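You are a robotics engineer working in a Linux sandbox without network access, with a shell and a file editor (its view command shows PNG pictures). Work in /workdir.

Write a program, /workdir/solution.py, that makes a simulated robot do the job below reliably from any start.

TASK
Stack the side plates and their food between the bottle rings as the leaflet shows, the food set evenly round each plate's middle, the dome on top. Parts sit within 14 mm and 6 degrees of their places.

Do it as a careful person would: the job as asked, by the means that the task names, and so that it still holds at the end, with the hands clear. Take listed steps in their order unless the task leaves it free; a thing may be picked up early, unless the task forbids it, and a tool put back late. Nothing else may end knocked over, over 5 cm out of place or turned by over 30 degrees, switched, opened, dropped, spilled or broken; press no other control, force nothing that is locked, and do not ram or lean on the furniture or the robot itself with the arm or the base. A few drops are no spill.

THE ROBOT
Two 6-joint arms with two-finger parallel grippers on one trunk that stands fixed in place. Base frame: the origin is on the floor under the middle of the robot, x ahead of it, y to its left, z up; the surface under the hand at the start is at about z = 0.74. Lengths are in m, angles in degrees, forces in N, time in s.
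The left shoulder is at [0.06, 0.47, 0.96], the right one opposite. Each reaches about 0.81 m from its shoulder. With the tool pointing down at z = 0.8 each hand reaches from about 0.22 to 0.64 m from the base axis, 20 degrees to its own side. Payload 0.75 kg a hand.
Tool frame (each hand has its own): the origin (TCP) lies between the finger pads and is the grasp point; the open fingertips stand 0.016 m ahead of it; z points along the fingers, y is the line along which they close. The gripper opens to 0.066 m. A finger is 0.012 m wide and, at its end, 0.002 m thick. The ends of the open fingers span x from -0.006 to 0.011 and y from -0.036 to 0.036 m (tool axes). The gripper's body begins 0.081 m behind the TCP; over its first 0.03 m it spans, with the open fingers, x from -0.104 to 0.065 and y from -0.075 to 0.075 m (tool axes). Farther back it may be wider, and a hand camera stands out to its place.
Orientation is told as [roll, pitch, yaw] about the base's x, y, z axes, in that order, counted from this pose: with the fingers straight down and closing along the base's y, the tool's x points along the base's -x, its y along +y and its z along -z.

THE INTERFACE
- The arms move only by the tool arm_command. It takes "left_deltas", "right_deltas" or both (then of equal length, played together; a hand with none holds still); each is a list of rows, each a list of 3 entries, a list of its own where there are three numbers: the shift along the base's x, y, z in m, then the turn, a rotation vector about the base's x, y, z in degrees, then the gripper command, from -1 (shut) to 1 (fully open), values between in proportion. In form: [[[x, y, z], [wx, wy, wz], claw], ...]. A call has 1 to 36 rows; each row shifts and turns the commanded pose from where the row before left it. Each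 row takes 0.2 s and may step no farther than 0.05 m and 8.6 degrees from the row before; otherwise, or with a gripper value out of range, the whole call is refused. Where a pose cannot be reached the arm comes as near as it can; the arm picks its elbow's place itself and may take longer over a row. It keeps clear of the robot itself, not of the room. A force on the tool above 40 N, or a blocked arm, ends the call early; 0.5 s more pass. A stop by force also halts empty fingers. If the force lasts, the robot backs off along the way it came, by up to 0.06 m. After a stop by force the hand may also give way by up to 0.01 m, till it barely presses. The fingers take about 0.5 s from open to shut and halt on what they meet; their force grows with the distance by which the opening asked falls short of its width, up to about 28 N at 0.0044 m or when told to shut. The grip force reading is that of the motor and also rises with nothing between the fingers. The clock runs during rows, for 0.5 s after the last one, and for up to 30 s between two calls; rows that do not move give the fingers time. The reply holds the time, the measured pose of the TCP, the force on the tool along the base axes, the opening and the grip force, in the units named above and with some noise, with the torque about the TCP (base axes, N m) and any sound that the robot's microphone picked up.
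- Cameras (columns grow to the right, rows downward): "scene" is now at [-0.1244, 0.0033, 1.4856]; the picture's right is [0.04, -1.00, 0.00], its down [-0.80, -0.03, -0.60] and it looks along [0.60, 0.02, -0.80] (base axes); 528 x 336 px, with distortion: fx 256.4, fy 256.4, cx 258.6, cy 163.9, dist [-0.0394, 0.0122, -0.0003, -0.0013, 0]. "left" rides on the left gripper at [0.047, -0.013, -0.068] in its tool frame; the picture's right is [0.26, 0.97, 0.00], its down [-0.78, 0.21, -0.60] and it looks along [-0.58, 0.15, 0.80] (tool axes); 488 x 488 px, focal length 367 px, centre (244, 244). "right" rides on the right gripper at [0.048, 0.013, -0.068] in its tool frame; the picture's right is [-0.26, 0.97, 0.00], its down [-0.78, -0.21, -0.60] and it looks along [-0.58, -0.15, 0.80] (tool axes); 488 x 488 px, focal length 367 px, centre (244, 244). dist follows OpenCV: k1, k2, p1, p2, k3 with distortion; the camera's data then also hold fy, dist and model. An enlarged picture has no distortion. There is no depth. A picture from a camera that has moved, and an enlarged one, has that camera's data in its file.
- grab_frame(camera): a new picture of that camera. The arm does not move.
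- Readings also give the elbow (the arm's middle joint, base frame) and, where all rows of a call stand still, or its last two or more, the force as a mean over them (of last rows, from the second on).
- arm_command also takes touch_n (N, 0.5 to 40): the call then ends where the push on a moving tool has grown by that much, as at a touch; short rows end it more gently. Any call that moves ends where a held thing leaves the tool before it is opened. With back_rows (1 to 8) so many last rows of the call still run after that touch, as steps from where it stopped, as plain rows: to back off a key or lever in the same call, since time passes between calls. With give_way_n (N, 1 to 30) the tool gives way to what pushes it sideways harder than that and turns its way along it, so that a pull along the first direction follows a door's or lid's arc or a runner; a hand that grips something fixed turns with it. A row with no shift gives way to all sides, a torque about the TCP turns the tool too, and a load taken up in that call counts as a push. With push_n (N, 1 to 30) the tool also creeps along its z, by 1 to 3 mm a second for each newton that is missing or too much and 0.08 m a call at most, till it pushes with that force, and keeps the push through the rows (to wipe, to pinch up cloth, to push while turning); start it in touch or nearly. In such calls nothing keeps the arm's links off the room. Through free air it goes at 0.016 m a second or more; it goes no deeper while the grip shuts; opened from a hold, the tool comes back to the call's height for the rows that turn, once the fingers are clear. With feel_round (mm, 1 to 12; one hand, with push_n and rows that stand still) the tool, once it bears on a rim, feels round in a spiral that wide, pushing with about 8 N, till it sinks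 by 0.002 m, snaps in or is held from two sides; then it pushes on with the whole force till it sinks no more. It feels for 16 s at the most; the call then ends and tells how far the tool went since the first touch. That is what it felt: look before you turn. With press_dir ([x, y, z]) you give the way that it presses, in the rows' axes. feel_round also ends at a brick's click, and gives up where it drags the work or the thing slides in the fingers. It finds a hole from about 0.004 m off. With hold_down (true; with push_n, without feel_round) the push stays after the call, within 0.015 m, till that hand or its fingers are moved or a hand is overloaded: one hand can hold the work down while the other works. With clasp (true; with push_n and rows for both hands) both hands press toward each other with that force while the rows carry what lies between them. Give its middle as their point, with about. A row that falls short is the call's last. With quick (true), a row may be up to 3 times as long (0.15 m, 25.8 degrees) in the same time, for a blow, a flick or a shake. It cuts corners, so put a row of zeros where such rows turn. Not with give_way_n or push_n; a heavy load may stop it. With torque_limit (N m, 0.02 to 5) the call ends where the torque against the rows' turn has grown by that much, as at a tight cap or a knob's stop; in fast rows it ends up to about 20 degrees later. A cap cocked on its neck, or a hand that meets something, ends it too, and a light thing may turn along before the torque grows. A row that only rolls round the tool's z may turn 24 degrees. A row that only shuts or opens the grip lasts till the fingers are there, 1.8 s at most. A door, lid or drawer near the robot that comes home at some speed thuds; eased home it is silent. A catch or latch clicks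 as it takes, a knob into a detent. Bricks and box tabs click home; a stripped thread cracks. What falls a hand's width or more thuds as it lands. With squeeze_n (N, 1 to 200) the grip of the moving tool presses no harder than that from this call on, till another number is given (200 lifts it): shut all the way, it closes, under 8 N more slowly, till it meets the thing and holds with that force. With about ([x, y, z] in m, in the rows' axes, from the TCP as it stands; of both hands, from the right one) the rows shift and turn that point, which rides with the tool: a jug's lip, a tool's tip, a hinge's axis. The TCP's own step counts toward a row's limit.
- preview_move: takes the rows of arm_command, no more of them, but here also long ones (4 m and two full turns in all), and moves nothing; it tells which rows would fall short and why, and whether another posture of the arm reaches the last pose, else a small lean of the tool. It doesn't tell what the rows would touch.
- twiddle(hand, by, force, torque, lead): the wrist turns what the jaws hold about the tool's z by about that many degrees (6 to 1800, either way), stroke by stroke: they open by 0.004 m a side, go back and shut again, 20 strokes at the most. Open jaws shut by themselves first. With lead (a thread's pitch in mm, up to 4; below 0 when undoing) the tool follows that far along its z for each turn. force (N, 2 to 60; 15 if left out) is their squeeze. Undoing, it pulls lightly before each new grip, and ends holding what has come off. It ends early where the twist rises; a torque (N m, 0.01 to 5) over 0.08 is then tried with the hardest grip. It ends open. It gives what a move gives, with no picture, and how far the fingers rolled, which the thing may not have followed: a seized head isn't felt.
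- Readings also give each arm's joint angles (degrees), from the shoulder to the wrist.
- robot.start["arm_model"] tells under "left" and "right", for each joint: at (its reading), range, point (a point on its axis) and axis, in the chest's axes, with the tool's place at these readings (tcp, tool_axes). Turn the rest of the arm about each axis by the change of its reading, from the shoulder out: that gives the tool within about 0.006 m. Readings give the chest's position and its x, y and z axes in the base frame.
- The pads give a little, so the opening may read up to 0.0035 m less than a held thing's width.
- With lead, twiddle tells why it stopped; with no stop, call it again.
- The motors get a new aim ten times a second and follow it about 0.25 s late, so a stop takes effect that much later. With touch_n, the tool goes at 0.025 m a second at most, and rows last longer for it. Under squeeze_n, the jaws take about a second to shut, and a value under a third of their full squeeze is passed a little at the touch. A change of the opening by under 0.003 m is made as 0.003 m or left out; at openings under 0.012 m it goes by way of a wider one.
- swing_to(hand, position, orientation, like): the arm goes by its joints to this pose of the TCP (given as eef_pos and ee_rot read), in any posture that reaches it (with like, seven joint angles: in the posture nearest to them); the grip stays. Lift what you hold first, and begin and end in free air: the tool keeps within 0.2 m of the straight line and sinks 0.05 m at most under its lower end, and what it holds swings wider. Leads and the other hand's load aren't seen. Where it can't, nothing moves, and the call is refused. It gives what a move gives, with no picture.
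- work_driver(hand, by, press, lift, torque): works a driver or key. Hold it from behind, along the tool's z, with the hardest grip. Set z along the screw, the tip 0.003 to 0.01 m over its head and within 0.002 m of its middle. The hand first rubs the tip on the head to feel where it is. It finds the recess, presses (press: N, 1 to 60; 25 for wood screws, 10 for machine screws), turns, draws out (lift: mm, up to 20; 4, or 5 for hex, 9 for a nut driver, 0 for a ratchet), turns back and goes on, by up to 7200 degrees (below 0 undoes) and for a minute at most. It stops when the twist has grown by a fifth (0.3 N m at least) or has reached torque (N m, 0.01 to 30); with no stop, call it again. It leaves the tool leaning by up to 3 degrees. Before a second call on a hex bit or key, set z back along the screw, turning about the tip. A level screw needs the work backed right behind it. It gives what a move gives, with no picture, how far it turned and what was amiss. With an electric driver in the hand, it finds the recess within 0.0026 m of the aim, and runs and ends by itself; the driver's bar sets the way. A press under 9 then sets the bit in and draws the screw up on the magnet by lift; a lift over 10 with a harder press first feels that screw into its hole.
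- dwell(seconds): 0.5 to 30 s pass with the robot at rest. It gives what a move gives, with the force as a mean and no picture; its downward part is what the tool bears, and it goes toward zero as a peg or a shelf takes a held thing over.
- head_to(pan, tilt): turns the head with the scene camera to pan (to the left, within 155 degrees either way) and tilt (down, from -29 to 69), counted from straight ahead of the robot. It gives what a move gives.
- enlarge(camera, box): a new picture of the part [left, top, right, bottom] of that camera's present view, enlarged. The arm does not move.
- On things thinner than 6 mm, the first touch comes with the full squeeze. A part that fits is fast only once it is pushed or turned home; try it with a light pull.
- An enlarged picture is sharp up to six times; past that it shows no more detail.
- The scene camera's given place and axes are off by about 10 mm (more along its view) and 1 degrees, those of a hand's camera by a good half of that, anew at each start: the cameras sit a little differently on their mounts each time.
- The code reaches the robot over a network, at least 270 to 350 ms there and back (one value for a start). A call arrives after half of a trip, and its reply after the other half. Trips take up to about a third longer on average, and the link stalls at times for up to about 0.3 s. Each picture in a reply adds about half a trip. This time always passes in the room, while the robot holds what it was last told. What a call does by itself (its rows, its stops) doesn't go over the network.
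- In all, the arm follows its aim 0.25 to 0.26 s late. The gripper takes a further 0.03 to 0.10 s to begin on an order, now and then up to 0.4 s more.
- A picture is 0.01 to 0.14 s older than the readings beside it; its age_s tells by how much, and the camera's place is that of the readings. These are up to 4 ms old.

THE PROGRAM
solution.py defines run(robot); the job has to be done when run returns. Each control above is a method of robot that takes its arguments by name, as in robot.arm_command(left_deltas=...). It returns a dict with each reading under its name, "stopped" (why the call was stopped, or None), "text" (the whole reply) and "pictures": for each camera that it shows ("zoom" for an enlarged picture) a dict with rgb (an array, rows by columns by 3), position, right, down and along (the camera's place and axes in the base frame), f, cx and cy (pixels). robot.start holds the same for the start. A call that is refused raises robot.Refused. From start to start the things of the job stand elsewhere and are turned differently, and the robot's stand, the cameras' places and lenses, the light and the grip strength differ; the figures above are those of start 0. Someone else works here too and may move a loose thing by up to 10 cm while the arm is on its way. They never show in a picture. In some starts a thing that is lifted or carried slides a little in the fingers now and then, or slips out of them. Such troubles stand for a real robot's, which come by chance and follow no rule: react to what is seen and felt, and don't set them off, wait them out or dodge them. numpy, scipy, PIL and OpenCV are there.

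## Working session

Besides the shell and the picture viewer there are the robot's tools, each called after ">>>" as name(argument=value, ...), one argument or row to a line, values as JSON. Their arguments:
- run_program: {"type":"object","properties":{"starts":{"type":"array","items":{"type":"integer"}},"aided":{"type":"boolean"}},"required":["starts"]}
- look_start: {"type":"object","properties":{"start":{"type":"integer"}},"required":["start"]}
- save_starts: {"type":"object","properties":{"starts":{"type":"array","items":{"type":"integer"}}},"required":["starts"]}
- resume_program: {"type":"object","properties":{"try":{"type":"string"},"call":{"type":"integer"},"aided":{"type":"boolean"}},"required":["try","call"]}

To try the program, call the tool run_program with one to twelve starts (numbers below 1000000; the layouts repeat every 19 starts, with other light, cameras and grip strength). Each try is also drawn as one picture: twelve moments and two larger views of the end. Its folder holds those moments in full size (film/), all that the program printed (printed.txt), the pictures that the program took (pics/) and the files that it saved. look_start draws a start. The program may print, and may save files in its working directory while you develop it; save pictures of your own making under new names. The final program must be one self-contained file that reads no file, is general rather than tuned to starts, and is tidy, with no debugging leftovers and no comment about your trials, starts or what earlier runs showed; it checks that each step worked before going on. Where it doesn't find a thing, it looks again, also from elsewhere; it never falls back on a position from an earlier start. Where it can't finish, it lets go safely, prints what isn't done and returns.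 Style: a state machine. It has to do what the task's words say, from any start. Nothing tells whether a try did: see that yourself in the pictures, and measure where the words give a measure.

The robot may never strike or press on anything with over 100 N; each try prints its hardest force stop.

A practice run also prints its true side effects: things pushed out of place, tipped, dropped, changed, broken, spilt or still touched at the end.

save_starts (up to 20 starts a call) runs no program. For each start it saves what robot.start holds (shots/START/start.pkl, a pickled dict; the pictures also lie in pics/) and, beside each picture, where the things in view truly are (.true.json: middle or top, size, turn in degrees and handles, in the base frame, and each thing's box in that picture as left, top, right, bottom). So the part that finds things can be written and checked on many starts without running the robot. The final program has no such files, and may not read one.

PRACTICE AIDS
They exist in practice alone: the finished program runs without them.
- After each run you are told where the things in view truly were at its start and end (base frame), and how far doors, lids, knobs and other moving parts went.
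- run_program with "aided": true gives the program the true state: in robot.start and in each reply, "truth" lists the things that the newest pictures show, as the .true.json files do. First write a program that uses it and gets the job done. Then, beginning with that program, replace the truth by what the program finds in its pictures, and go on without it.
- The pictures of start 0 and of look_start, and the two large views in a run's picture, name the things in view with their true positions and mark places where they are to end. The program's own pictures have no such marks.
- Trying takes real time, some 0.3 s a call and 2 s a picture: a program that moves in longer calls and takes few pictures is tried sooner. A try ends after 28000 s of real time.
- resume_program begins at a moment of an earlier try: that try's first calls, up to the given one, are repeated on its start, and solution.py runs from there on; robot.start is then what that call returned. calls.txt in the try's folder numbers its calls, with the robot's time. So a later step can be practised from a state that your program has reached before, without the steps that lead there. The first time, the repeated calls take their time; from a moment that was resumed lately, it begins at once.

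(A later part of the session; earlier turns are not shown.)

```bash
cd /workdir && cat src/p4*
```

```text
# ---------------------------------------------------------------- fitting outlines to pictures

# Each cue turns colour into a value that is high on the thing, with the least edge that counts.
CUES = {
    'cool': (lambda r, g, b: b - r, 3.5),
    'line': (lambda r, g, b: np.minimum(np.minimum(r, g), b), 3.0),
    'yellow': (lambda r, g, b: 100 * (g - b) / (g + b + 20), 2.5),
    'flesh': (lambda r, g, b: 60 * np.log(g + 10) + 60 * (g - b) / (g + b + 20), 2.5),
    'dark': (lambda r, g, b: -60 * np.log(g + 10), 3.5),
    'red': (lambda r, g, b: 100 * (r - g) / (r + g + 20), 3.0),
    'brown': (lambda r, g, b: 200 * (r - g) / (r + g + 20) - 100 * (g - b) / (g + b + 20)
              - 30 * np.log(g + 10), 4.0),
    'light': (lambda r, g, b: 60 * np.log(g + 10), 1.5),
    'warm': (lambda r, g, b: 100 * (r - b) / (r + b + 20), 3.0),
}
RIM_WIDTH = 0.9 * MM
WAYS = 16


def camera_pose(picture):
    axes = np.column_stack([picture['right'], picture['down'], picture['along']])
    return pose(picture['position'], Rotation.from_matrix(axes).as_matrix())


class View:
    """A picture with the camera that took it. `offset` is this picture's own small error.

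    `clear` marks the pixels that are free of the arms; `screen` tells for each pixel below
    what height other things hide a point.
    """

    def __init__(self, picture, rig, joints=None):
        self.rgb = np.ascontiguousarray(picture['rgb'], np.uint8)
        self.focal = picture['f']
        self.middle = np.array([picture['cx'], picture['cy']]) - 0.5
        self.told = camera_pose(picture)
        self.rig = rig
        self.joints = joints
        if joints is not None:
            self.told = inverse(rig.reading(joints)) @ self.told
        self.offset = np.zeros(6)
        self.clear = np.ones(self.rgb.shape[:2], np.uint8)
        self.screen = np.zeros(self.rgb.shape[:2], np.float32)
        self.cache = {}
        self.refresh()

    def refresh(self):
        self.camera = nudged(self.rig.camera(self), self.offset)

    def jacobian(self, view):
        return twist_about(self.camera[:3, 3])

    def depth(self, points):
        return (points - self.camera[:3, 3]) @ self.camera[:3, 2]

    def project(self, points):
        local = (points - self.camera[:3, 3]) @ self.camera[:3, :3]
        return self.middle + self.focal * local[..., :2] / np.maximum(local[..., 2:], 0.01)

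    def on_level(self, pixels, z):
        """Where the rays through these pixels meet the level plane at height z."""
        rays = np.c_[(pixels - self.middle) / self.focal, np.ones(len(pixels))]
        rays = rays @ self.camera[:3, :3].T
        return self.camera[:3, 3] + rays * (z - self.camera[2, 3]) / rays[:, 2:]

    def cells(self, points):
        """The rows and columns in which points show, and which of the points do."""
        column, row = np.rint(self.project(points)).astype(int).T
        rows, columns = self.clear.shape
        inside = (row >= 0) & (row < rows) & (column >= 0) & (column < columns)
        return (row % rows, column % columns), inside & (self.depth(points) > 0.02)

    def sees(self, points):
        cells, inside = self.cells(points)
        return inside & (self.clear[cells] > 0) & (self.screen[cells] < points[:, 2])

    def behind(self, points, zoom):
        """The view as screened by the surfaces on which these points lie."""
        points = points[self.cells(points)[1]]
        points = points[points[:, 2].argsort()]
        screen = np.zeros_like(self.screen)
        screen[self.cells(points)[0]] = points[:, 2] - 3.5 * MM
        view = copy.copy(self)
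        view.screen = cv2.dilate(screen, np.ones((3 + 2 * round(1.5 * MM * zoom),) * 2, np.uint8))
        return view

    def zoom_at(self, point):
        """Pixels to the metre at this point."""
        return self.focal / max(self.depth(point), 0.06)

    def cover(self, mask, points, value, margin):
        """Paints the outline of a convex set of points, grown by `margin` pixels."""
        points = points[self.depth(points) > 0.008]
        if len(points) > 2:
            hull = cv2.convexHull(np.clip(self.project(points), -9e3, 9e3).astype(np.int32))
            cv2.fillConvexPoly(mask, hull, value)
            cv2.polylines(mask, [hull], True, value, 2 * margin + 1)

    def cue(self, name):
        return CUES[name][0](*(channel.astype(np.float32) for channel in cv2.split(self.rgb)))

    def features(self, name, zoom):
        """Slopes of a cue, or curvatures for thin lines, in % of its least edge."""
        blur = max(1.0, round(2 * zoom * (RIM_WIDTH if name == 'line' else 0.3 * MM)) / 2)
        if (name, blur) not in self.cache:
            image = cv2.GaussianBlur(self.cue(name), (0, 0), blur) / CUES[name][1]
            if name == 'line':
                orders, gain = [(2, 0), (1, 1), (0, 2)], -blur ** 2 / 4
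            else:
                orders, gain = [(1, 0), (0, 1)], np.sqrt(blur) / 8
            self.cache[name, blur] = np.dstack(
                [cv2.Sobel(image, cv2.CV_32F, *order, scale=100 * gain).astype(np.int16)
                 for order in orders])
        return self.cache[name, blur]

    def thick_edges(self, name, zoom, step):
        """For each way that an edge may face, how well one shows within half a step, in %."""
        radius = max(1, round(0.5 * step * zoom))
        if (name, radius, 'thick') not in self.cache:
            features = self.features(name, zoom).astype(np.float32)
            scale = 100 * self.clear / np.hypot(np.linalg.norm(features, axis=2), 150)
            layers = []
            for angle in np.arange(WAYS) * 2 * np.pi / WAYS:
                weights = weights_across(features, np.array([[np.cos(angle), np.sin(angle)]]))
                layer = cv2.dilate((features @ weights[0] * scale).astype(np.float32),
                                   np.ones((2 * radius + 1,) * 2, np.uint8))
                layer -= cv2.blur(layer, (10 * radius + 1,) * 2)
                layers.append(np.pad(layer[1:-1, 1:-1], 1).clip(-100, 100).astype(np.int8))
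            self.cache[name, radius, 'thick'] = np.array(layers)
        return self.cache[name, radius, 'thick']


def sample(image, pixels, border=None):
    """The image's values at an array of pixels; `border` is the value outside it."""
    grid = pixels.astype(np.float32).reshape(len(pixels), -1, 2)
    mode = cv2.BORDER_REPLICATE if border is None else cv2.BORDER_CONSTANT
    values = cv2.remap(image, grid, None, cv2.INTER_LINEAR, None, mode, border or 0)
    return values.reshape(pixels.shape[:-1] + image.shape[2:])


def facing(view, points, normals):
    return (unit(view.camera[:3, 3] - points) * normals).sum(1)


def silhouette(view, hull, frame):
    """A convex body's edge as cue, points and tangents, with that of cut faces apart."""
    corners = apply(frame, hull.points)
    order = cv2.convexHull(view.project(corners).astype(np.float32), clockwise=True,
                           returnPoints=False).ravel()
    order = np.r_[order, order[0]]
    points, segments = spaced(corners[order], 3 * MM)
    sides = np.diff(corners[order], axis=0)[segments]
    if hull.peel is None:
        return [(hull.cue, points, sides)]
    hidden = facing(view, corners[order], hull.peel[order] @ frame[:3, :3].T) < -0.15
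    cut = hidden[segments] | hidden[segments + 1] | (np.linalg.norm(sides, axis=1) > 0.02)
    return [(hull.cue, points[~cut], sides[~cut]), ('flesh', points[cut], sides[cut])]


def outline(view, shape, frame):
    """The outline in parts: cue, points, and their normals in the picture, toward the thing."""
    parts = silhouette(view, shape.hull, frame) if shape.hull else []
    for curve in shape.rims:
        points, shown = apply(frame, curve.points), np.ones(len(curve.points), bool)
        for normals in curve.normals:
            shown &= facing(view, points, normals @ frame[:3, :3].T) > 0.1
        parts.append((curve.cue, points[shown], curve.tangents[shown] @ frame[:3, :3].T))
    return [(cue, points, unit(view.project(points + unit(tangents) * 1e-4)
                               - view.project(points))[:, ::-1] * [1, -1])
            for cue, points, tangents in parts if len(points)]


def weights_across(features, normals):
    """The weights that give the features' response along each of these normals."""
    nx, ny = normals.T
    weights = normals if features.shape[-1] == 2 else np.c_[nx * nx, 2 * nx * ny, ny * ny]
    return weights.astype(np.float32)


class Edges:
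    """The picture's edge strength along the normals of a thing's outline in one view."""

    def __init__(self, view, thing, blur):
        self.total = self.count = 0
        strengths, slopes = [], []
        zoom = view.zoom_at(thing.centre)
        self.width = max(1.5, blur * zoom)
        self.steps = span(2.5 * self.width + 2, 0.7).astype(np.float32)
        for cue, points, normals in outline(view, thing.shape, thing.pose):
            self.total += len(points)
            seen = view.sees(points)
            if not seen.any():
                continue
            points, normals = points[seen], normals[seen]
            pixels = view.project(points)
            track = pixels[:, None] + self.steps[:, None] * normals[:, None]
            features = sample(view.features(cue, zoom), track) / np.float32(100)
            strength = np.einsum('psk,pk->ps', features, weights_across(features, normals))
            shown = sample(view.clear, track, 0) * (sample(view.screen, track) < points[:, 2:])
            strengths.append(np.clip(strength, 0, 7) * shown)
            local = np.c_[normals * view.focal, -((pixels - view.middle) * normals).sum(1)]
            push = local @ view.camera[:3, :3].T / view.depth(points)[:, None]
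            slopes.append(np.c_[push, np.cross(points, push)])
        if strengths:
            self.strength, self.slope = np.vstack(strengths), np.vstack(slopes)
            self.count = len(self.slope)

    def match(self, twist):
        """For each point, how surely an edge lies near it after this twist, and where."""
        gap = (self.steps - (self.slope @ twist)[:, None]) / self.width
        weight = self.strength ** 2 * np.exp(-0.5 * gap ** 2)
        peak = weight.max(1)
        trust = peak / (peak + 1) * np.exp(-0.25 * gap[np.arange(self.count), weight.argmax(1)] ** 2)
        return trust, weight @ self.steps / (weight.sum(1) + 1e-9)

    def normal_equations(self, twist):
        trust, shift = self.match(twist)
        weighted = self.slope.T * trust / self.width ** 2
        return weighted @ self.slope, weighted @ shift


def blurs(widest):
    """The shrinking search widths of a fit that starts about this far off."""
    return list(np.geomspace(widest, 0.8 * MM, 2 + int(2 * np.log2(widest / MM)))) + [0.8 * MM]


def adjust(pairs, spreads, widest):
    """Moves things and cameras till the outlines lie on the edges in each (view, thing) pair.

    `spreads` maps whatever may move to how far its offset is expected to stray from zero.
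    """
    ends = np.cumsum([len(spread) for spread in spreads.values()])
    slots = {owner: slice(end - len(spreads[owner]), end) for owner, end in zip(spreads, ends)}
    prior = np.concatenate(list(spreads.values())) ** -2.0
    views = list(dict.fromkeys(view for view, _ in pairs))
    for blur in blurs(widest):
        rigs = {view: view.rig.jacobian(view) for view in views if view.rig in slots}
        terms = []
        for view, thing in pairs:
            edges = Edges(view, thing, blur)
            if edges.count:
                chain = np.zeros((6, len(prior)))
                if thing in slots:
                    chain[:, slots[thing]] = thing.jacobian(view)
                if view in slots:
                    chain[:, slots[view]] = -view.jacobian(view)
                if view in rigs:
                    chain[:, slots[view.rig]] = -rigs[view]
                terms.append((edges, chain))
        pull = -prior * np.concatenate([owner.offset for owner in slots])
        step = np.zeros(len(prior))
        for _ in range(3):
            matrix, vector = np.diag(prior), pull.copy()
            for edges, chain in terms:
                a, b = edges.normal_equations(chain @ step)
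                matrix += chain.T @ a @ chain
                vector += chain.T @ b
            step = np.linalg.solve(matrix, vector)
        for owner, slot in slots.items():
            owner.offset = owner.offset + step[slot]
        for view in views:
            if view in slots or view in rigs:
                view.refresh()


def agreement(views, thing):
    """The share of the visible outline that lies on edges, and the share that is visible."""
    found = count = 0.0
    visible = 0.0
    for view in views:
        edges = Edges(view, thing, 1.0 * MM)
        if edges.count:
            found += edges.match(np.zeros(6))[0].sum()
            count += edges.count
            visible = max(visible, edges.count / edges.total)
    return found / (count + 2), visible


def sweep(view, placed, shifts, step):
    """How well the outlines of these (shape, pose) pairs lie on edges after each shift."""
    score, count = np.zeros(len(shifts), np.float32), 1
    rows, columns = view.clear.shape
    shifts = (shifts @ view.camera[:3, :3]).T.astype(np.float32)
    middle = (view.middle + 0.5).astype(np.float32)
    for shape, frame in placed:
        zoom = view.zoom_at(frame[:3, 3])
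        for cue, points, normals in outline(view, shape, frame):
            count += len(points)
            edges = view.thick_edges(cue, zoom, step)
            ways = np.rint(np.arctan2(normals[:, 1], normals[:, 0]) * WAYS / (2 * np.pi)) % WAYS
            local = apply(inverse(view.camera), points).astype(np.float32)
            for part in np.array_split(np.arange(len(local)), 1 + len(local) * len(score) // 100000):
                x, y, z = local[part].T[..., None] + shifts[:, None]
                scale = view.focal / np.maximum(z, 0.01)
                column = (x * scale + middle[0]).clip(0, columns - 1).astype(np.int32)
                row = (y * scale + middle[1]).clip(0, rows - 1).astype(np.int32)
                way = ways[part, None].astype(np.int32)
                score += edges.take((way * rows + row) * columns + column).sum(0)
    return score / (100 * count)
```

```bash
cd /workdir && cat src/p5*
```

```text
# ---------------------------------------------------------------- finding things

CELL = 2 * MM
MAP_CORNER = np.array([0.0, -1.1])
MAP_SHAPE = (560, 1100)
FLOOR, WALL = 0.0, 2.0
SURE = {**dict.fromkeys(PLATES + [RING, DOME], 0.55),
        APPLE: 0.58, BROWNIE: 0.66, PEPPER: 0.6, BOARD: 0.45}
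LEVEL = np.r_[0.03, 0.03, 0.3 * MM, 0.1 * DEG, 0.1 * DEG, 20 * DEG]
NUDGED = np.r_[3 * MM, 3 * MM, 0.5 * MM, 0.1 * DEG, 0.1 * DEG, 3 * DEG]
LOOSE = np.r_[0.03, 0.03, 4 * MM, 15 * DEG, 15 * DEG, 20 * DEG]


def cell_centres():
    return (np.dstack(np.indices(MAP_SHAPE)) + 0.5) * CELL + MAP_CORNER


class Ground:
    """A map of how high the table and whatever stands on it reach."""

    def __init__(self, heights):
        self.grown = {0: heights}

    @staticmethod
    def cells(points):
        index = ((points[..., :2] - MAP_CORNER) / CELL).astype(int)
        return index[..., 0].clip(0, MAP_SHAPE[0] - 1), index[..., 1].clip(0, MAP_SHAPE[1] - 1)

    def bearing(self, things):
        heights = self.grown[0].copy()
        for thing in things:
            skin = thing.skin()
            np.maximum.at(heights, self.cells(skin), skin[:, 2])
        return Ground(cv2.morphologyEx(heights, cv2.MORPH_CLOSE, np.ones((2, 2), np.uint8)))

    def height(self, points, margin=0):
        """The greatest height within `margin` of each point."""
        cells = round(margin / CELL)
        if cells not in self.grown:
            disc = cv2.getStructuringElement(cv2.MORPH_ELLIPSE, (2 * cells + 1,) * 2)
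            self.grown[cells] = cv2.dilate(self.grown[0], disc)
        return self.grown[cells][self.cells(points)]

    def blanketed(self):
        """The ground with room left for any of the things to stand anywhere."""
        return Ground(np.maximum(self.grown[0], np.float32(TABLE_Z + 2 * DOME.rest)))

    def gap(self, points, margin):
        return (points[..., 2] - self.height(points, margin)).min(-1, initial=np.inf)

    def landings(self, shape, axes, places):
        """The places, at the heights where a thing with these axes meets the ground there."""
        skin = shape.skin[::len(shape.skin) // (40 if shape in FOOD else 150)] @ axes.T
        under = self.height(places[:, None] + skin * [0.85, 0.85, 0], 0 if shape in FOOD else CELL)
        return np.c_[places[:, :2], (under - skin[:, 2]).max(1)]

    def supports(self, shape, frame):
        """The heights on which a level thing might lie here, the likeliest first."""
        under = self.height(apply(frame, shape.skin[::7]))
        heights = []
        shares = [50, 20, 80] if shape in FOOD else [99, 50]
        for z in np.percentile(under, shares, method='nearest'):
            if FLOOR < z < WALL and all(abs(z - other) > 3 * MM for other in heights):
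                heights.append(z)
        return heights or [TABLE_Z]


def top_view(pictures, head, cell=1.25 * MM):
    """Joins pictures of the scene camera into one that looks straight down from its place."""
    position = np.asarray(pictures[0]['position'])
    near, far, side = 0.14, 1.1, 1.05
    size = round((far - near) / cell), round(2 * side / cell)
    view = View({'rgb': np.zeros(size + (3,), np.uint8), 'f': (position[2] - TABLE_Z) / cell,
                 'cx': (side - position[1]) / cell, 'cy': (far - position[0]) / cell,
                 'position': position, 'right': -Y, 'down': -X, 'along': -Z}, head)
    corners = square_grid(0.3, 0.3)[[0, 2, 6, 8]] + [0.5, 0, TABLE_Z]
    view.clear[:] = 0
    for picture in pictures:
        part = View(picture, head)
        warp = cv2.getPerspectiveTransform(*(np.float32(each.project(corners)) for each in (part, view)))
        seen = cv2.warpPerspective(np.pad(part.clear[2:-2, 2:-2], 2), warp, size[::-1]) > 0
        view.rgb[seen] = cv2.warpPerspective(part.rgb, warp, size[::-1])[seen]
        view.clear[seen] = 1
    view.rgb[view.clear == 0] = np.median(view.rgb[view.clear > 0], axis=0)
    return view


def table_colour(view, cue):
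    """The value of a cue on the bare table, taken from the region in front of the robot."""
    points = square_grid(0.2, 0.01, X, 3 * Y) + [0.52, 0, TABLE_Z]
    pixels = view.project(points[view.sees(points)])
    return np.median(sample(view.cue(cue), pixels) if len(pixels) > 50 else view.cue(cue))


def map_table(view, things=None):
    """The fixed ground: the table's top, with whatever lies round it counted as a wall.

    Given the things that are known, any other large one on the table is a wall too.
    """
    warmth = cv2.GaussianBlur(view.cue('warm'), (0, 0), 2)
    wood, grey = table_colour(view, 'warm'), np.percentile(warmth[view.clear > 0], 15)
    bare = ((warmth > grey + 0.4 * (wood - grey)) & (view.clear > 0)).astype(np.uint8)
    for thing in things or []:
        view.cover(bare, thing.skin(5), 1, 10)
    places = np.dstack([cell_centres(), np.full(MAP_SHAPE, TABLE_Z)])
    bare = cv2.morphologyEx(sample(bare, view.project(places), 0), cv2.MORPH_OPEN, np.ones((9, 9)))
    _, labels, stats, _ = cv2.connectedComponentsWithStats(bare)
    bare = (labels == 1 + stats[1:, cv2.CC_STAT_AREA].argmax()).astype(np.uint8)
    top = cv2.fillConvexPoly(np.zeros_like(bare), cv2.convexHull(cv2.findNonZero(bare)), 1)
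    front = np.flatnonzero(top.mean(1) > 0.5 * top.mean(1).max())[0] + 25
    heights = np.where(top, TABLE_Z, WALL).astype(np.float32)
    heights[:front][(top[:front] == 0) & (top[front:front + 100].max(0) > 0)] = FLOOR
    if things:
        heights[cv2.morphologyEx(top & ~bare, cv2.MORPH_OPEN, np.ones((35, 35))) > 0] = WALL
    return Ground(heights)


def turns_of(shape, step):
    if not shape.symmetry:
        return [0.0]
    period = 2 * np.pi / shape.symmetry
    return np.linspace(0, period, round(period / step), endpoint=False)


def attitudes(shape):
    """The axes with which a thing may lie: food on any side, the rest level or leaning."""
    if shape in FOOD:
        return [rotation(yaw * Z) @ rotation(topple)
                for topple in (0 * X, *shape.topples) for yaw in turns_of(shape, 12 * DEG)]
    leans = [rotation(way * Z) @ X * angle * DEG
             for angle in (9, 21) for way in np.arange(8) * np.pi / 4]
    return [rotation(lean) @ rotation(yaw * Z)
            for lean in [0 * X] + leans for yaw in turns_of(shape, 9 * DEG)]


def lying_flat(shape, frame):
    """The nearest axes with which the thing lies flat."""
    ups = [frame[:3, :3] @ rotation(topple)[2] for topple in (0 * X, *shape.topples)]
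    up = max(ups, key=lambda up: up[2])
    return rotation(unit(np.cross(up, Z)) * np.arccos(np.clip(up[2], -1, 1))) @ frame[:3, :3]


def is_toppled(thing):
    return lying_flat(thing.shape, thing.pose)[2, 2] < 0.9


def laid(shape, place, axes, support):
    """The pose at this place in which a thing with these axes reaches down to `support`."""
    return pose([place[0], place[1], support - (shape.skin @ axes[2]).min()], axes)


def level_pose(shape, place, yaw, support):
    return laid(shape, place, rotation(yaw * Z), support)


def fitted(shape, frame, views, spread, widest=5 * MM, pivot=None):
    thing = Thing(shape, frame, pivot)
    adjust([(view, thing) for view in views], {thing: spread}, widest)
    thing.place(thing.pose)
    thing.score, thing.visible = agreement(views, thing)
    return thing


def is_sure(thing):
    return thing.score > SURE[thing.shape] and thing.visible > 0.2


def distance(thing, other):
    return np.linalg.norm(thing.centre - other.centre)


def displacement(thing, other):
    """How far apart the rims of two fits of a thing lie."""
    twist = twist_between(thing.pose, other.pose)
    spin = np.linalg.norm(twist[3:] * [1, 1, thing.shape.symmetry > 0])
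    return np.hypot(np.linalg.norm(twist[:3]), spin * thing.shape.radius)


def best_rest(shape, frame, views, ground):
    """The best fit near this pose that rests on the ground: flat, unless plainly askew."""
    def weighed(start, spread):
        thing = fitted(shape, start, views, spread)
        skin = apply(thing.pose, shape.skin[::3] * [0.88, 0.88, 1])
        overhang = skin[:, 2].min() - ground.height(thing.centre, 2 * MM) > 4 * MM
        thing.merit = (thing.score * min(1, 0.5 + thing.visible) - 0.05 * is_toppled(thing)
                       - 0.03 * np.clip(abs(ground.gap(skin, 0)) / MM - 2.5, 0, 10)
                       - (0.07 if spread is LOOSE else 0.15 * (overhang and shape in FOOD)))
        return thing

    fits = [weighed(laid(shape, frame[:3, 3], lying_flat(shape, frame), z), LEVEL)
            for z in ground.supports(shape, frame)]
    starts = [max(fits, key=lambda thing: thing.merit).pose, frame]
    for axis in (X, -X, Y, -Y) * (shape in FOOD):
        start = nudged(starts[0], np.r_[0 * X, rotation(heading(frame) * Z) @ axis * 20 * DEG])
        gap = ground.gap(apply(start, shape.skin[::3]), 0)
        starts.append(shifted(start, -Z * np.clip(gap, -0.015, 0.015)))
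    return max(fits + [weighed(start, LOOSE) for start in starts], key=lambda thing: thing.merit)


def is_apart(places, things):
    gaps = [np.linalg.norm(places - thing.centre, axis=-1) - 1.7 * thing.shape.rest
            for thing in things]
    return np.min(gaps + [np.ones(places.shape[:-1])], 0) > 0


def locate(shape, centre, views, ground, reach, known):
    """The best fit within `reach` of a point, however the thing lies, but not on a known one."""
    tile, step = (0.025, 2.5 * MM) if shape in FOOD else (0.05, 5 * MM)
    middles = square_grid(reach, 2 * tile) + centre
    guesses = []
    for middle, axes in itertools.product(middles, attitudes(shape)):
        places = ground.landings(shape, axes, square_grid(tile, step) + middle)
        start = pose(np.r_[middle[:2], places[:, 2].min().clip(TABLE_Z, 1)], axes)
        scores = is_apart(places, known) * sum(
            sweep(view, [(shape, start)], places - start[:3, 3], 1.3 * step) for view in views)
        guesses.append((scores.max(), pose(places[scores.argmax()], axes)))
    guesses.sort(key=lambda guess: -guess[0])
    fits = [fitted(shape, start, views, LOOSE, 2 * step) for _, start in guesses[:6 * len(views)]]
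    fits.sort(key=lambda thing: -thing.score * is_apart(thing.centre, known))
    rests = [best_rest(shape, start, views, ground)
             for start in [guesses[0][1]] + [thing.pose for thing in fits[:len(views)]]]
    return best_apart(rests, known)


def best_apart(fits, known):
    """The best of these fits; one that coincides with a known thing counts for nothing."""
    for fit in fits:
        if not is_apart(fit.centre, known):
            fit.score = fit.merit = 0.0
    return max(fits, key=lambda fit: fit.merit)


def screened(view, things, subject):
    """The view as these things screen the subject. Food does not show through clear walls."""
    skins = [thing.skin()[(thing.shape.skin[:, 2] > thing.shape.opaque) | (subject.shape in FOOD)]
             for thing in things]
    return view.behind(np.vstack(skins + [np.zeros((0, 3))]), view.zoom_at(subject.centre))


def plate_likeness(view, frame):
    """How much a plate looks like each kind, by the colours on the outer part of its floor."""
    floor = np.vstack([circle(radius, -0.004) for radius in (0.066, 0.072, 0.078)])
    pixels = view.project(apply(frame, floor))
    red, green, blue = sample(view.rgb, pixels).T + 1.0
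    dim, middle, bright = np.percentile(green, [15, 50, 85])
    coolness = np.median((blue - red) / (blue + red))
    return {NAVY: 0, BLUE: min(coolness / 0.17, middle / 75) - 1,
            PATTERNED: np.log(bright / (1.8 * dim + 10))}


def name_plates(view, plates, kinds):
    """Gives each plate the one of these kinds that suits it best."""
    likeness = [plate_likeness(view, plate.pose) for plate in plates]
    best = max(itertools.permutations(kinds, len(plates)),
               key=lambda order: sum(each[kind] for each, kind in zip(likeness, order)))
    for plate, kind in zip(plates, best):
        plate.shape = kind
    return plates


def find_outlines(view, shape, ground, known, count):
    """The likeliest `count` plates, rings, domes or boards on the table that are not yet known."""
    places = square_grid(0.9, 6 * MM) + 0.5 * X
    under = ground.height(places)
    places = places[(FLOOR < under) & (under < WALL) & view.sees(places + TABLE_Z * Z)]
    for thing in known:
        places = places[np.linalg.norm(places[:, :2] - thing.centre[:2], axis=1) > 0.05]
    if not len(places):
        return []
    yaws = turns_of(shape, 0.6 * DEG / shape.radius)
    scores = np.array([sweep(view, [(shape, level_pose(shape, 0 * X, yaw, TABLE_Z))], places, 7 * MM)
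                       for yaw in yaws])
    found = []
    for _ in range(count + 3):
        which, where = np.unravel_index(scores.argmax(), scores.shape)
        start = level_pose(shape, places[where], yaws[which], TABLE_Z)
        found.append(best_rest(shape, start, [view], ground))
        scores[:, np.linalg.norm(places - places[where], axis=1) < 0.06] = -1
    return likeliest(found, count)


def likeliest(things, count):
    things = [thing for thing in things if thing.merit > 0.6 * SURE[thing.shape]]
    return sorted(things, key=lambda thing: -thing.merit)[:count]


def food_likeness(view, shape):
    """A map of how much the colours about each pixel look like this food."""
    yellow, red, brown = (cv2.GaussianBlur(view.cue(cue), (0, 0), 1) - table_colour(view, cue)
                          for cue in ('yellow', 'red', 'brown'))
    likeness = {APPLE: 2 * yellow * (red < 12), PEPPER: red - 15,
                BROWNIE: np.minimum(brown, 40) * (red > -5) * (red < 18)}[shape]
    return np.maximum(likeness, 0).astype(np.float32)


def find_food(view, shape, ground, known, count):
    """The likeliest `count` pieces of a food that are not yet known."""
    likeness, found = food_likeness(view, shape) * view.clear, []
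    zoom = view.focal / (view.camera[2, 3] - TABLE_Z)
    for _ in range(count + 8):
        pieces = known + [thing for thing in found if is_sure(thing)]
        for thing in pieces:
            view.cover(likeness, thing.skin(5), 0, 2)
        _, peak, _, pixel = cv2.minMaxLoc(cv2.GaussianBlur(likeness, (0, 0), 7 * MM * zoom))
        if peak < 7 or len(pieces) == len(known) + count:
            break
        cv2.circle(likeness, pixel, int(0.022 * zoom), 0, -1)
        ray = np.vstack([view.on_level(np.array([pixel]), z)
                         for z in TABLE_Z + np.arange(0.2, 0.013, -2 * MM)])
        under = ground.height(ray)
        place = ray[np.argmax(np.r_[((ray[:, 2] < under + 0.016) & (under < WALL))[:-1], True])]
        if FLOOR < ground.height(place) < WALL:
            views = [screened(view, pieces, Thing(shape, pose(place)))]
            found.append(locate(shape, place, views, ground, 0, known + found))
    return likeliest(found, count)


STOCK = {**dict.fromkeys(PLATES, 1), RING: 2, DOME: 1, BOARD: 1, APPLE: 3, BROWNIE: 2, PEPPER: 2}


def reach_toward(thing, point):
    """How near the thing comes to a point, as seen from above."""
    return np.linalg.norm(thing.skin(3)[:, :2] - point[:2], axis=1).min()


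def bears(plate, thing):
    return (plate.shape in PLATES and thing.skin(3)[:, 2].min() > plate.centre[2] - 8 * MM
            and np.linalg.norm((plate.centre - thing.centre)[:2]) < plate.shape.radius)


class Scene:
    """What is believed to stand where. `mirages` were found once, but not there from near."""

    def __init__(self):
        self.table = None
        self.things = []
        self.mirages = []

    def of(self, shape):
        return [thing for thing in self.things if thing.shape is shape]

    def missing(self, shape):
        return STOCK[shape] - len(self.of(shape))

    def lacking(self):
        return [shape for shape in STOCK if shape is not BOARD and self.missing(shape)]

    def besides(self, *things):
        return [other for other in self.things if other not in things]

    def doubtful(self):
        return [thing for thing in self.things if thing.doubtful]

    def ground(self, *without):
        return self.table.bearing(self.besides(*without))

    def under(self, thing):
        return self.table.bearing([other for other in self.besides(thing) if other.shape is BOARD
                                   or other.centre[2] < thing.centre[2] - 4 * MM])

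    def views_of(self, thing, views):
        return [screened(view, self.besides(thing), thing) for view in views]

    def shows(self, thing, views):
        """The share of the thing's outline that the best of these views would show."""
        return agreement(self.views_of(thing, views), thing)[1]

    def measure(self, thing, views, reach=None):
        """Fits a thing anew in close views: where it is believed to be, else within `reach`."""
        views, ground = self.views_of(thing, views), self.under(thing)
        alike = [other for other in self.besides(thing) if not other.doubtful
                 and (other.shape is thing.shape or {other.shape, thing.shape} <= {*PLATES})]
        fits = [best_rest(thing.shape, thing.pose, views, ground)]
        if reach and best_apart(fits, alike).merit < 0.8:
            fits.append(locate(thing.shape, thing.centre, views, ground, reach, alike))
        fit = best_apart(fits, alike)
        thing.score, thing.seen_close, thing.doubtful = fit.score, is_sure(fit), not is_sure(fit)
        if is_sure(fit):
            thing.usual_misfit *= displacement(thing, fit) < 5 * MM
            thing.place(fit.pose)
        return is_sure(fit)

    def check(self, view, *without):
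        """Casts doubt on each thing that no longer shows where it is believed to be."""
        for thing in self.besides(*without, *self.of(BOARD)):
            fit = fitted(thing.shape, thing.pose, self.views_of(thing, [view]), NUDGED, 4 * MM)
            misfit = max(displacement(thing, fit) / (6 * MM),
                         (1 - fit.score) / (1 - 0.8 * SURE[thing.shape]))
            if fit.visible > (0.5 if thing.shape in FOOD else 0.2):
                if misfit > max(1, thing.usual_misfit + 0.3):
                    thing.doubtful, thing.usual_misfit = True, misfit

    def discover(self, view):
        """Searches a view for all that is missing, and gives what it has found."""
        count = len(self.things)
        kinds = [shape for shape in PLATES if self.missing(shape)]
        if kinds:
            plates = find_outlines(view, NAVY, self.ground(), self.things + self.mirages, len(kinds))
            self.things += name_plates(view, plates, kinds)
        for shape in [RING, DOME, BOARD] + FOOD:
            if self.missing(shape):
                find = find_food if shape in FOOD else find_outlines
                known = [thing for thing in self.things + self.mirages
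                         if shape not in FOOD or thing.shape in FOOD]
                view.cache.clear()
                self.things += find(view, shape, self.ground(), known, self.missing(shape))
        view.cache.clear()
        self.things = [thing for thing in self.things if thing.shape is not BOARD or is_sure(thing)]
        return self.things[count:]
```

```bash
cd /workdir && cat src/p6* src/p7*
```

```text
# ---------------------------------------------------------------- moving and looking

class Mishap(Exception):
    """A step did not go as planned; the message says how."""


ROWS_PER_CALL = 36
BRISK, STEADY, SLOW = 0.028, 0.018, 0.008
PLAY_REVERSAL = 0.3 * DEG
HAND_SKIN = np.vstack([loft([block[0] * [1, 0.02, 1]] + block, 10 * MM) for block in GRIPPER_BODY])
FINGER_SKIN = np.vstack([loft(FINGERTIP, 3 * MM), loft(FINGER_ROOT, 7 * MM)])


def tool_skin(opening):
    return np.vstack([HAND_SKIN] + both_fingers(FINGER_SKIN, opening))


def raised(tools, height):
    tools = tools.copy()
    tools[..., 2, 3] += height
    return tools


def backed(tool, length):
    return tool @ pose(-length * Z)


def within_limits(joints):
    return ((joints > JOINT_LOW - 3 * DEG) & (joints < JOINT_HIGH + 3 * DEG)).all(-1)


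def line(start, end):
    twist = twist_between(start, end)
    return np.array([nudged(start, share * twist) for share in np.linspace(0, 1, 9)])


def in_reach(arm, tools):
    """The tool poses, drawn toward the shoulder as far as the arm needs to reach them."""
    wrist = tools[:, :3, 3] - WRIST_TO_TCP * tools[:, :3, 2] - arm.shoulder
    most = np.sqrt(np.maximum(0.599 ** 2 - wrist[:, 2] ** 2, 0.01))
    excess = np.maximum(np.linalg.norm(wrist[:, :2], axis=1) - most, 0)
    tools = tools.copy()
    tools[:, :2, 3] -= unit(wrist[:, :2]) * excess[:, None]
    return tools


def swing(arm, goal, bulge):
    """Tool poses from here to the goal, round the shoulder, tipping the tool no more than needed."""
    start, share = arm.tool, np.linspace(0, 1, 41)
    change = arm.joints_for(goal) - arm.joints
    spin = change[0] - change[5]
    whole = goal[:3, :3] @ start[:3, :3].T
    spin += wrapped(np.arctan2(whole[1, 0] - whole[0, 1], whole[0, 0] + whole[1, 1]) - spin)
    tip = Rotation.from_matrix(rotation(-spin * Z) @ whole).as_rotvec()
    wrists = np.array([backed(tool, WRIST_TO_TCP)[:3, 3] - arm.shoulder for tool in (start, goal)])
    radius, bearing, height = (np.interp(share, [0, 1], ends) for ends in (
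        np.hypot(wrists[:, 0], wrists[:, 1]), np.arctan2(wrists[:, 1], wrists[:, 0]), wrists[:, 2]))
    radius += bulge * np.sin(np.pi * share)
    wrists = arm.shoulder + np.c_[radius * np.cos(bearing), radius * np.sin(bearing), height]
    return np.array([backed(pose(wrist, rotation(s * spin * Z) @ rotation(s * tip) @ start[:3, :3]),
                            -WRIST_TO_TCP) for wrist, s in zip(wrists, share)])


def arch(arm, level, ground, skin, margin, cornered):
    """The poses lifted as far as these points of the tool's frame need, and a price for it.

    If `cornered`, the first poses may be too near to a wall.
    """
    run = np.r_[0, np.cumsum(np.linalg.norm(np.diff(level[:, :3, 3], axis=0), axis=1) + 2 * MM)]
    tools, lift = in_reach(arm, level), np.zeros(len(level))
    for _ in range(3):
        gap = ground.gap(apply(tools, skin), margin)
        leaving = np.logical_and.accumulate(gap < -0.5) & (run < 0.1) & cornered
        need = np.where(leaving, 0, lift + max(margin, 15 * MM) - gap)
        lift = np.maximum(lift, (need - 0.8 * np.abs(run[:, None] - run)).max(1))
        tools = in_reach(arm, raised(level, np.minimum(lift, 0.3)))
    return tools, lift.mean() + leaving.sum() if lift.max() < 0.3 else np.inf


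def route(arm, goal, ground, skin, margins=(24 * MM, 12 * MM, 4 * MM)):
    """A low path to the goal on which these points of the tool's frame clear the ground."""
    for margin in margins:
        options = []
        for bulge in (0, -0.06, 0.06, -0.13):
            tools, price = arch(arm, swing(arm, goal, bulge), ground, skin, margin, margin < 5 * MM)
            path = np.vstack([line(arm.tool, tools[0]), tools, line(tools[-1], goal)])
            joints = arm.joints_for(path)
            if (np.isfinite(price) and within_limits(joints[9:]).all()
                    and np.abs(np.diff(joints, axis=0)).max() < 30 * DEG):
                options.append((price + 0.2 * abs(bulge), path))
        if options:
            return min(options, key=lambda option: option[0])[1]
    raise Mishap(f'the {arm.name} hand has no clear path')


class Body:
    """The robot's controls, in terms of true poses."""

    def __init__(self, robot):
        self.robot = robot
        self.head = Head()
        self.arms = [Arm('left', 1), Arm('right', -1)]
        self.overview = None
        self.calibrated = False
        self.read(robot.start)
        for arm in self.arms:
            arm.aim = arm.reading(arm.joints)
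            arm.mount = inverse(arm.aim) @ camera_pose(robot.start['pictures'][arm.name])

    def read(self, reply):
        for arm in self.arms:
            axes = Rotation.from_euler('xyz', reply[arm.name + '_ee_rot'], degrees=True)
            rounded = np.delete(reply[arm.name + '_joint angles'], 2) * DEG
            arm.joints = rounded * [-arm.side, 1, 1, -arm.side, 1, -arm.side]
            arm.refine(pose(reply[arm.name + '_eef_pos'], axes.as_matrix() @ DOWN))
            arm.opening = reply[arm.name + '_width']
        return reply

    def send(self, arm, aims, **options):
        """Commands these poses row by row, and then a row of rest."""
        rows = []
        for aim in aims:
            twist = twist_between(arm.aim, aim)
            count = 1 + int(max(np.linalg.norm(twist[:3]) / 0.045, np.linalg.norm(twist[3:]) / (8 * DEG)))
            rows += [[(twist[:3] / count).tolist(), (twist[3:] / count / DEG).tolist(), arm.claw]] * count
            arm.aim = aim
        rows.append([[0, 0, 0], [0, 0, 0], arm.claw])
        for part in np.array_split(np.arange(len(rows)), -(-len(rows) // ROWS_PER_CALL)):
            deltas = {arm.name + '_deltas': [rows[index] for index in part]}
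            reply = self.read(self.robot.arm_command(**deltas, **options))
            if reply['stopped']:
                arm.aim, arm.play, arm.in_step = arm.reading(arm.joints), np.zeros(6), False
                raise Mishap(reply['stopped'])

    def take_step(self, arm):
        """Sets the commanded pose outright: the rows only tell how it changes. For free air."""
        joints = arm.joints * [-arm.side, 1, 1, -arm.side, 1, -arm.side]
        arm.aim, arm.play, arm.sag = arm.reading(arm.joints), np.zeros(6), np.zeros(6)
        angles = Rotation.from_matrix(arm.aim[:3, :3] @ DOWN).as_euler('xyz', degrees=True)
        self.read(self.robot.swing_to(hand=arm.name, position=arm.aim[:3, 3].tolist(),
                                      orientation=angles.tolist(),
                                      like=np.insert(joints / DEG, 2, 0).tolist()))
        arm.in_step = True

    def follow(self, arm, tools, pace, free=True):
        """Moves through true tool poses, making up for the joints' play and sag.

        `pace` is the longest step of a row. The sag is learnt anew from moves that end `free`.
        """
        path = np.vstack([arm.joints, arm.joints_for(tools)[1:]])
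        if not np.isfinite(path).all():
            raise Mishap(f'a pose is out of the {arm.name} hand\'s reach')
        steps = np.maximum(np.linalg.norm(np.diff(tools[:, :3, 3], axis=0), axis=1) / pace,
                           np.abs(np.diff(path, axis=0)).max(1) / (4 * pace))
        run = np.r_[0, np.cumsum(steps + 1e-6)]
        share = np.linspace(0, 1, int(1.5 * run[-1]) + 2)
        path = np.column_stack([np.interp(share ** 2 * (3 - 2 * share) * run[-1], run, joint)
                                for joint in path.T])
        commands = []
        for before, joints in zip(path[:-1], path[1:]):
            arm.play = np.clip(arm.play + 2 * (joints - before) / PLAY_REVERSAL, -1, 1)
            commands.append(joints + arm.sag + arm.play * JOINT_PLAY)
        self.send(arm, [arm.reading(joints) for joints in commands])
        if free:
            arm.sag = np.clip(arm.sag + path[-1] - arm.joints, -4 * DEG, 4 * DEG)

    def slide(self, arm, goal, pace=SLOW, free=True):
        self.follow(arm, line(arm.tool, goal), pace, free)

    def travel(self, arm, goal, ground, load=np.zeros((0, 3)), pace=BRISK, **options):
        """Goes to a pose over the ground; `load` holds the points of a thing in the tool's frame."""
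        skin = np.vstack([tool_skin(arm.opening), load])
        self.follow(arm, route(arm, goal, ground, skin, **options), pace)

    def settle(self, arm, goal, tolerance):
        """Closes in on a pose in free air."""
        for attempt in range(5):
            if deviation(arm.tool, goal) > tolerance * (1 + attempt / 5):
                self.slide(arm, goal)

    def descend(self, arm, goal):
        """Goes down to a pose among things, without bearing hard on one that it may meet."""
        sag, pressed = arm.sag, 0.0
        for attempt in range(5):
            self.slide(arm, goal)
            short = arm.tool[2, 3] - goal[2, 3]
            pressed += short
            if pressed > 7 * MM:
                arm.sag = sag
                if short > 7 * MM:
                    raise Mishap(f'something is in the way of the {arm.name} hand')
                return
            if deviation(arm.tool, goal) < 1.2 * MM * (1 + attempt / 4):
                return

    def grip(self, arm, opening, **options):
        arm.claw = float(np.clip(2 * opening / FULL_OPENING - 1, -1, 1))
        self.send(arm, [arm.aim], **options)

    def hide_arms(self, view, margin):
        for arm in self.arms:
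            for block in arm.blocks()[4:8] if arm is view.rig else arm.blocks():
                view.cover(view.clear, block, 0, margin)
        return view

    def hand_view(self, arm, margin=3):
        picture = self.robot.grab_frame(camera=arm.name)['pictures'][arm.name]
        arm.refine(camera_pose(picture) @ inverse(arm.mount))
        return self.hide_arms(View(picture, arm, arm.joints), margin)

    def enlarged(self, box):
        reply = self.robot.enlarge(camera='scene', box=[int(edge) for edge in box])
        return reply['pictures']['zoom']

    def face_table(self, pan, tilt_down):
        """Turns the head, and takes a picture of all that it sees."""
        self.robot.head_to(pan=pan, tilt=tilt_down)
        rows, columns = self.robot.start['pictures']['scene']['rgb'].shape[:2]
        self.overview = self.enlarged([0, 0, columns, rows])

    def scene_picture(self, points):
        """An enlarged picture of the scene camera round these points."""
        whole = View(self.overview, self.head)
        size = np.array(whole.clear.shape[::-1])
        pixels = whole.project(points)
        low, high = pixels.min(0).clip(0, size), pixels.max(0).clip(0, size)
        half = min(0.5, max(1 / 12, ((high - low + 16) / size).max() / 2)) * size
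        middle = np.clip((low + high) / 2, half, size - half)
        return self.enlarged(np.r_[middle - half, middle + half])

    def scene_view(self, points):
        return self.hide_arms(View(self.scene_picture(points), self.head), 3)


# ---------------------------------------------------------------- calibration

LANDMARKS = PLATES + [RING, DOME]
VIEW_SLACK = np.r_[[0.5 * MM] * 3, [0.07 * DEG] * 3]
ROUGH_SLACK = np.r_[[2 * MM] * 3, [0.3 * DEG] * 3]


def looking_at(arm, point, distance_off, axes):
    """The tool pose with these axes at which the hand's camera looks at the point."""
    return pose(point - axes @ (arm.mount @ [0, 0, distance_off, 1])[:3], axes)


def lookouts(arm, points, ground, count):
    """Safe tool poses, at assorted turns and leans, that each look at one of these points."""
    draw = np.random.default_rng(count)
    tools = np.array([
        looking_at(arm, points[draw.integers(len(points))], draw.uniform(0.24, 0.4),
                   rotation(np.r_[draw.uniform(-30, 30, 2), 0] * DEG)
                   @ rotation(draw.uniform(-np.pi, np.pi) * Z) @ DOWN) for _ in range(count)])
    joints = arm.joints_for(tools)
    room = np.minimum(joints - JOINT_LOW, JOINT_HIGH - joints).min(1)
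    tools = tools[(room > 10 * DEG) & (tools[:, 0, 3] > 0.25) & (tools[:, 1, 3] * arm.side > -0.1)]
    return tools[ground.gap(apply(tools, tool_skin(FULL_OPENING)[::3]), 0.07) > 0.06]


def vantages(arm, point, ground, count, draws):
    """Tool poses that look at a point: from above first, then from sides as unlike as can be."""
    tools = lookouts(arm, [point], ground, draws)
    tools = tools[(tools @ arm.mount)[:, 2, 2] < -0.6]
    ways = (tools @ arm.mount)[:, :3, 2]
    chosen = list(ways[:, 2].argsort()[:1])
    while len(chosen) < min(count, len(tools)):
        chosen.append((ways @ ways[chosen].T).max(1).argmin())
    return tools[chosen]


def telling_poses(arm, tools, count):
    """Of these poses, those that together tell most about the arm, in an order of short moves."""
    joints = arm.joints_for(tools)
    gains = []
    for angles in joints:
        slope = arm.slope(angles, arm.mount)
        camera = (arm.tool_at(angles) @ arm.mount)[:3, 3]
        slope = np.linalg.solve(twist_about(camera), slope) / VIEW_SLACK[:, None]
        gains.append(slope.T @ slope)
    known, chosen = np.diag(Arm.SPREAD ** -2.0), []
    for _ in range(min(count, len(tools))):
        worth = np.linalg.slogdet(known + np.array(gains))[1]
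        worth[chosen] = -np.inf
        chosen.append(worth.argmax())
        known = known + gains[chosen[-1]]
    return tools[sorted(chosen, key=lambda index: joints[index, 5] - joints[index, 0])]


def align(view, things, reach):
    """Finds a hand camera's pose from the things in its picture; gives those that fit there."""
    near = [thing for thing in things if view.sees(thing.skin(20)).mean() > 0.15]
    if not near:
        return []
    axes = view.camera[:3, :3].T
    shifts = square_grid(reach, 2.5 * MM, axes[0], axes[1])
    guesses = []
    for roll, ahead in itertools.product(span(6 * DEG, 2 * DEG), (-0.015, 0, 0.015)):
        view.offset = np.r_[ahead * axes[2], roll * axes[2]]
        view.refresh()
        scores = sweep(view, [(thing.shape, thing.pose) for thing in near], shifts, 5 * MM)
        guesses.append((scores.max(), view.offset - np.r_[shifts[scores.argmax()], 0, 0, 0]))
    view.offset = max(guesses, key=lambda guess: guess[0])[1]
    view.refresh()
    adjust([(view, thing) for thing in near], {view: np.r_[[0.03] * 3, [0.1] * 3]}, 6 * MM)
    return [thing for thing in near if agreement([view], thing)[0] > 0.45]


def finger_view(arm, views):
    """A view in the tool's frame, in which only the open fingers stay dark."""
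    view = copy.copy(views[0])
    view.rgb = np.percentile([other.rgb for other in views], 75, axis=0).astype(np.uint8)
    view.clear = np.ones_like(view.clear)
    view.told, view.joints, view.offset, view.cache = arm.mount, None, np.zeros(6), {}
    view.refresh()
    return view


def calibrate_arm(body, arm, things, ground):
    """Looks at the large things from many sides; gives the (view, thing) pairs that fit."""
    landmarks = [thing for thing in things if thing.shape in LANDMARKS]
    tools = lookouts(arm, [thing.centre for thing in landmarks], ground, 2500)
    pairs, views = [], []
    for tool in telling_poses(arm, tools, 10):
        body.travel(arm, tool, ground, margins=(0.06, 0.04))
        view = body.hand_view(arm, 12)
        seen = align(view, landmarks, 0.09 if len(views) < 3 else 0.04)
        if seen:
            views.append(view)
            pairs += [(view, thing) for thing in seen]
            adjust(pairs, {arm: Arm.SPREAD, **dict.fromkeys(views, 2 * ROUGH_SLACK)}, 3 * MM)
        view.cache.clear()
    pairs = [(view, thing) for view, thing in pairs if agreement([view], thing)[0] > 0.45]
    if len({view for view, _ in pairs}) < 6:
        arm.offset = np.zeros(18)
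        raise Mishap(f'too few pictures of the {arm.name} hand fit the things on the table')
    fingers, tips = finger_view(arm, views), Thing(FINGERS, np.eye(4))
    adjust([(fingers, tips)], {fingers: np.r_[[6 * MM] * 3, [0.2 * DEG] * 3]}, 8 * MM)
    return pairs + [(fingers, tips)]


def adjust_all(body, pairs):
    """Fits both arms, the scene camera and the things to all the pictures at once."""
    rigs = {body.head: Head.SPREAD, **dict.fromkeys(body.arms, Arm.SPREAD)}
    things = {thing: LEVEL for _, thing in pairs if thing.shape is not FINGERS}
    views = [view for view, _ in pairs if view.rig is not body.head]
    for slack, widest in ((ROUGH_SLACK, 4 * MM), (VIEW_SLACK, 2 * MM)):
        adjust(pairs, {**rigs, **things, **dict.fromkeys(views, slack)}, widest)
```

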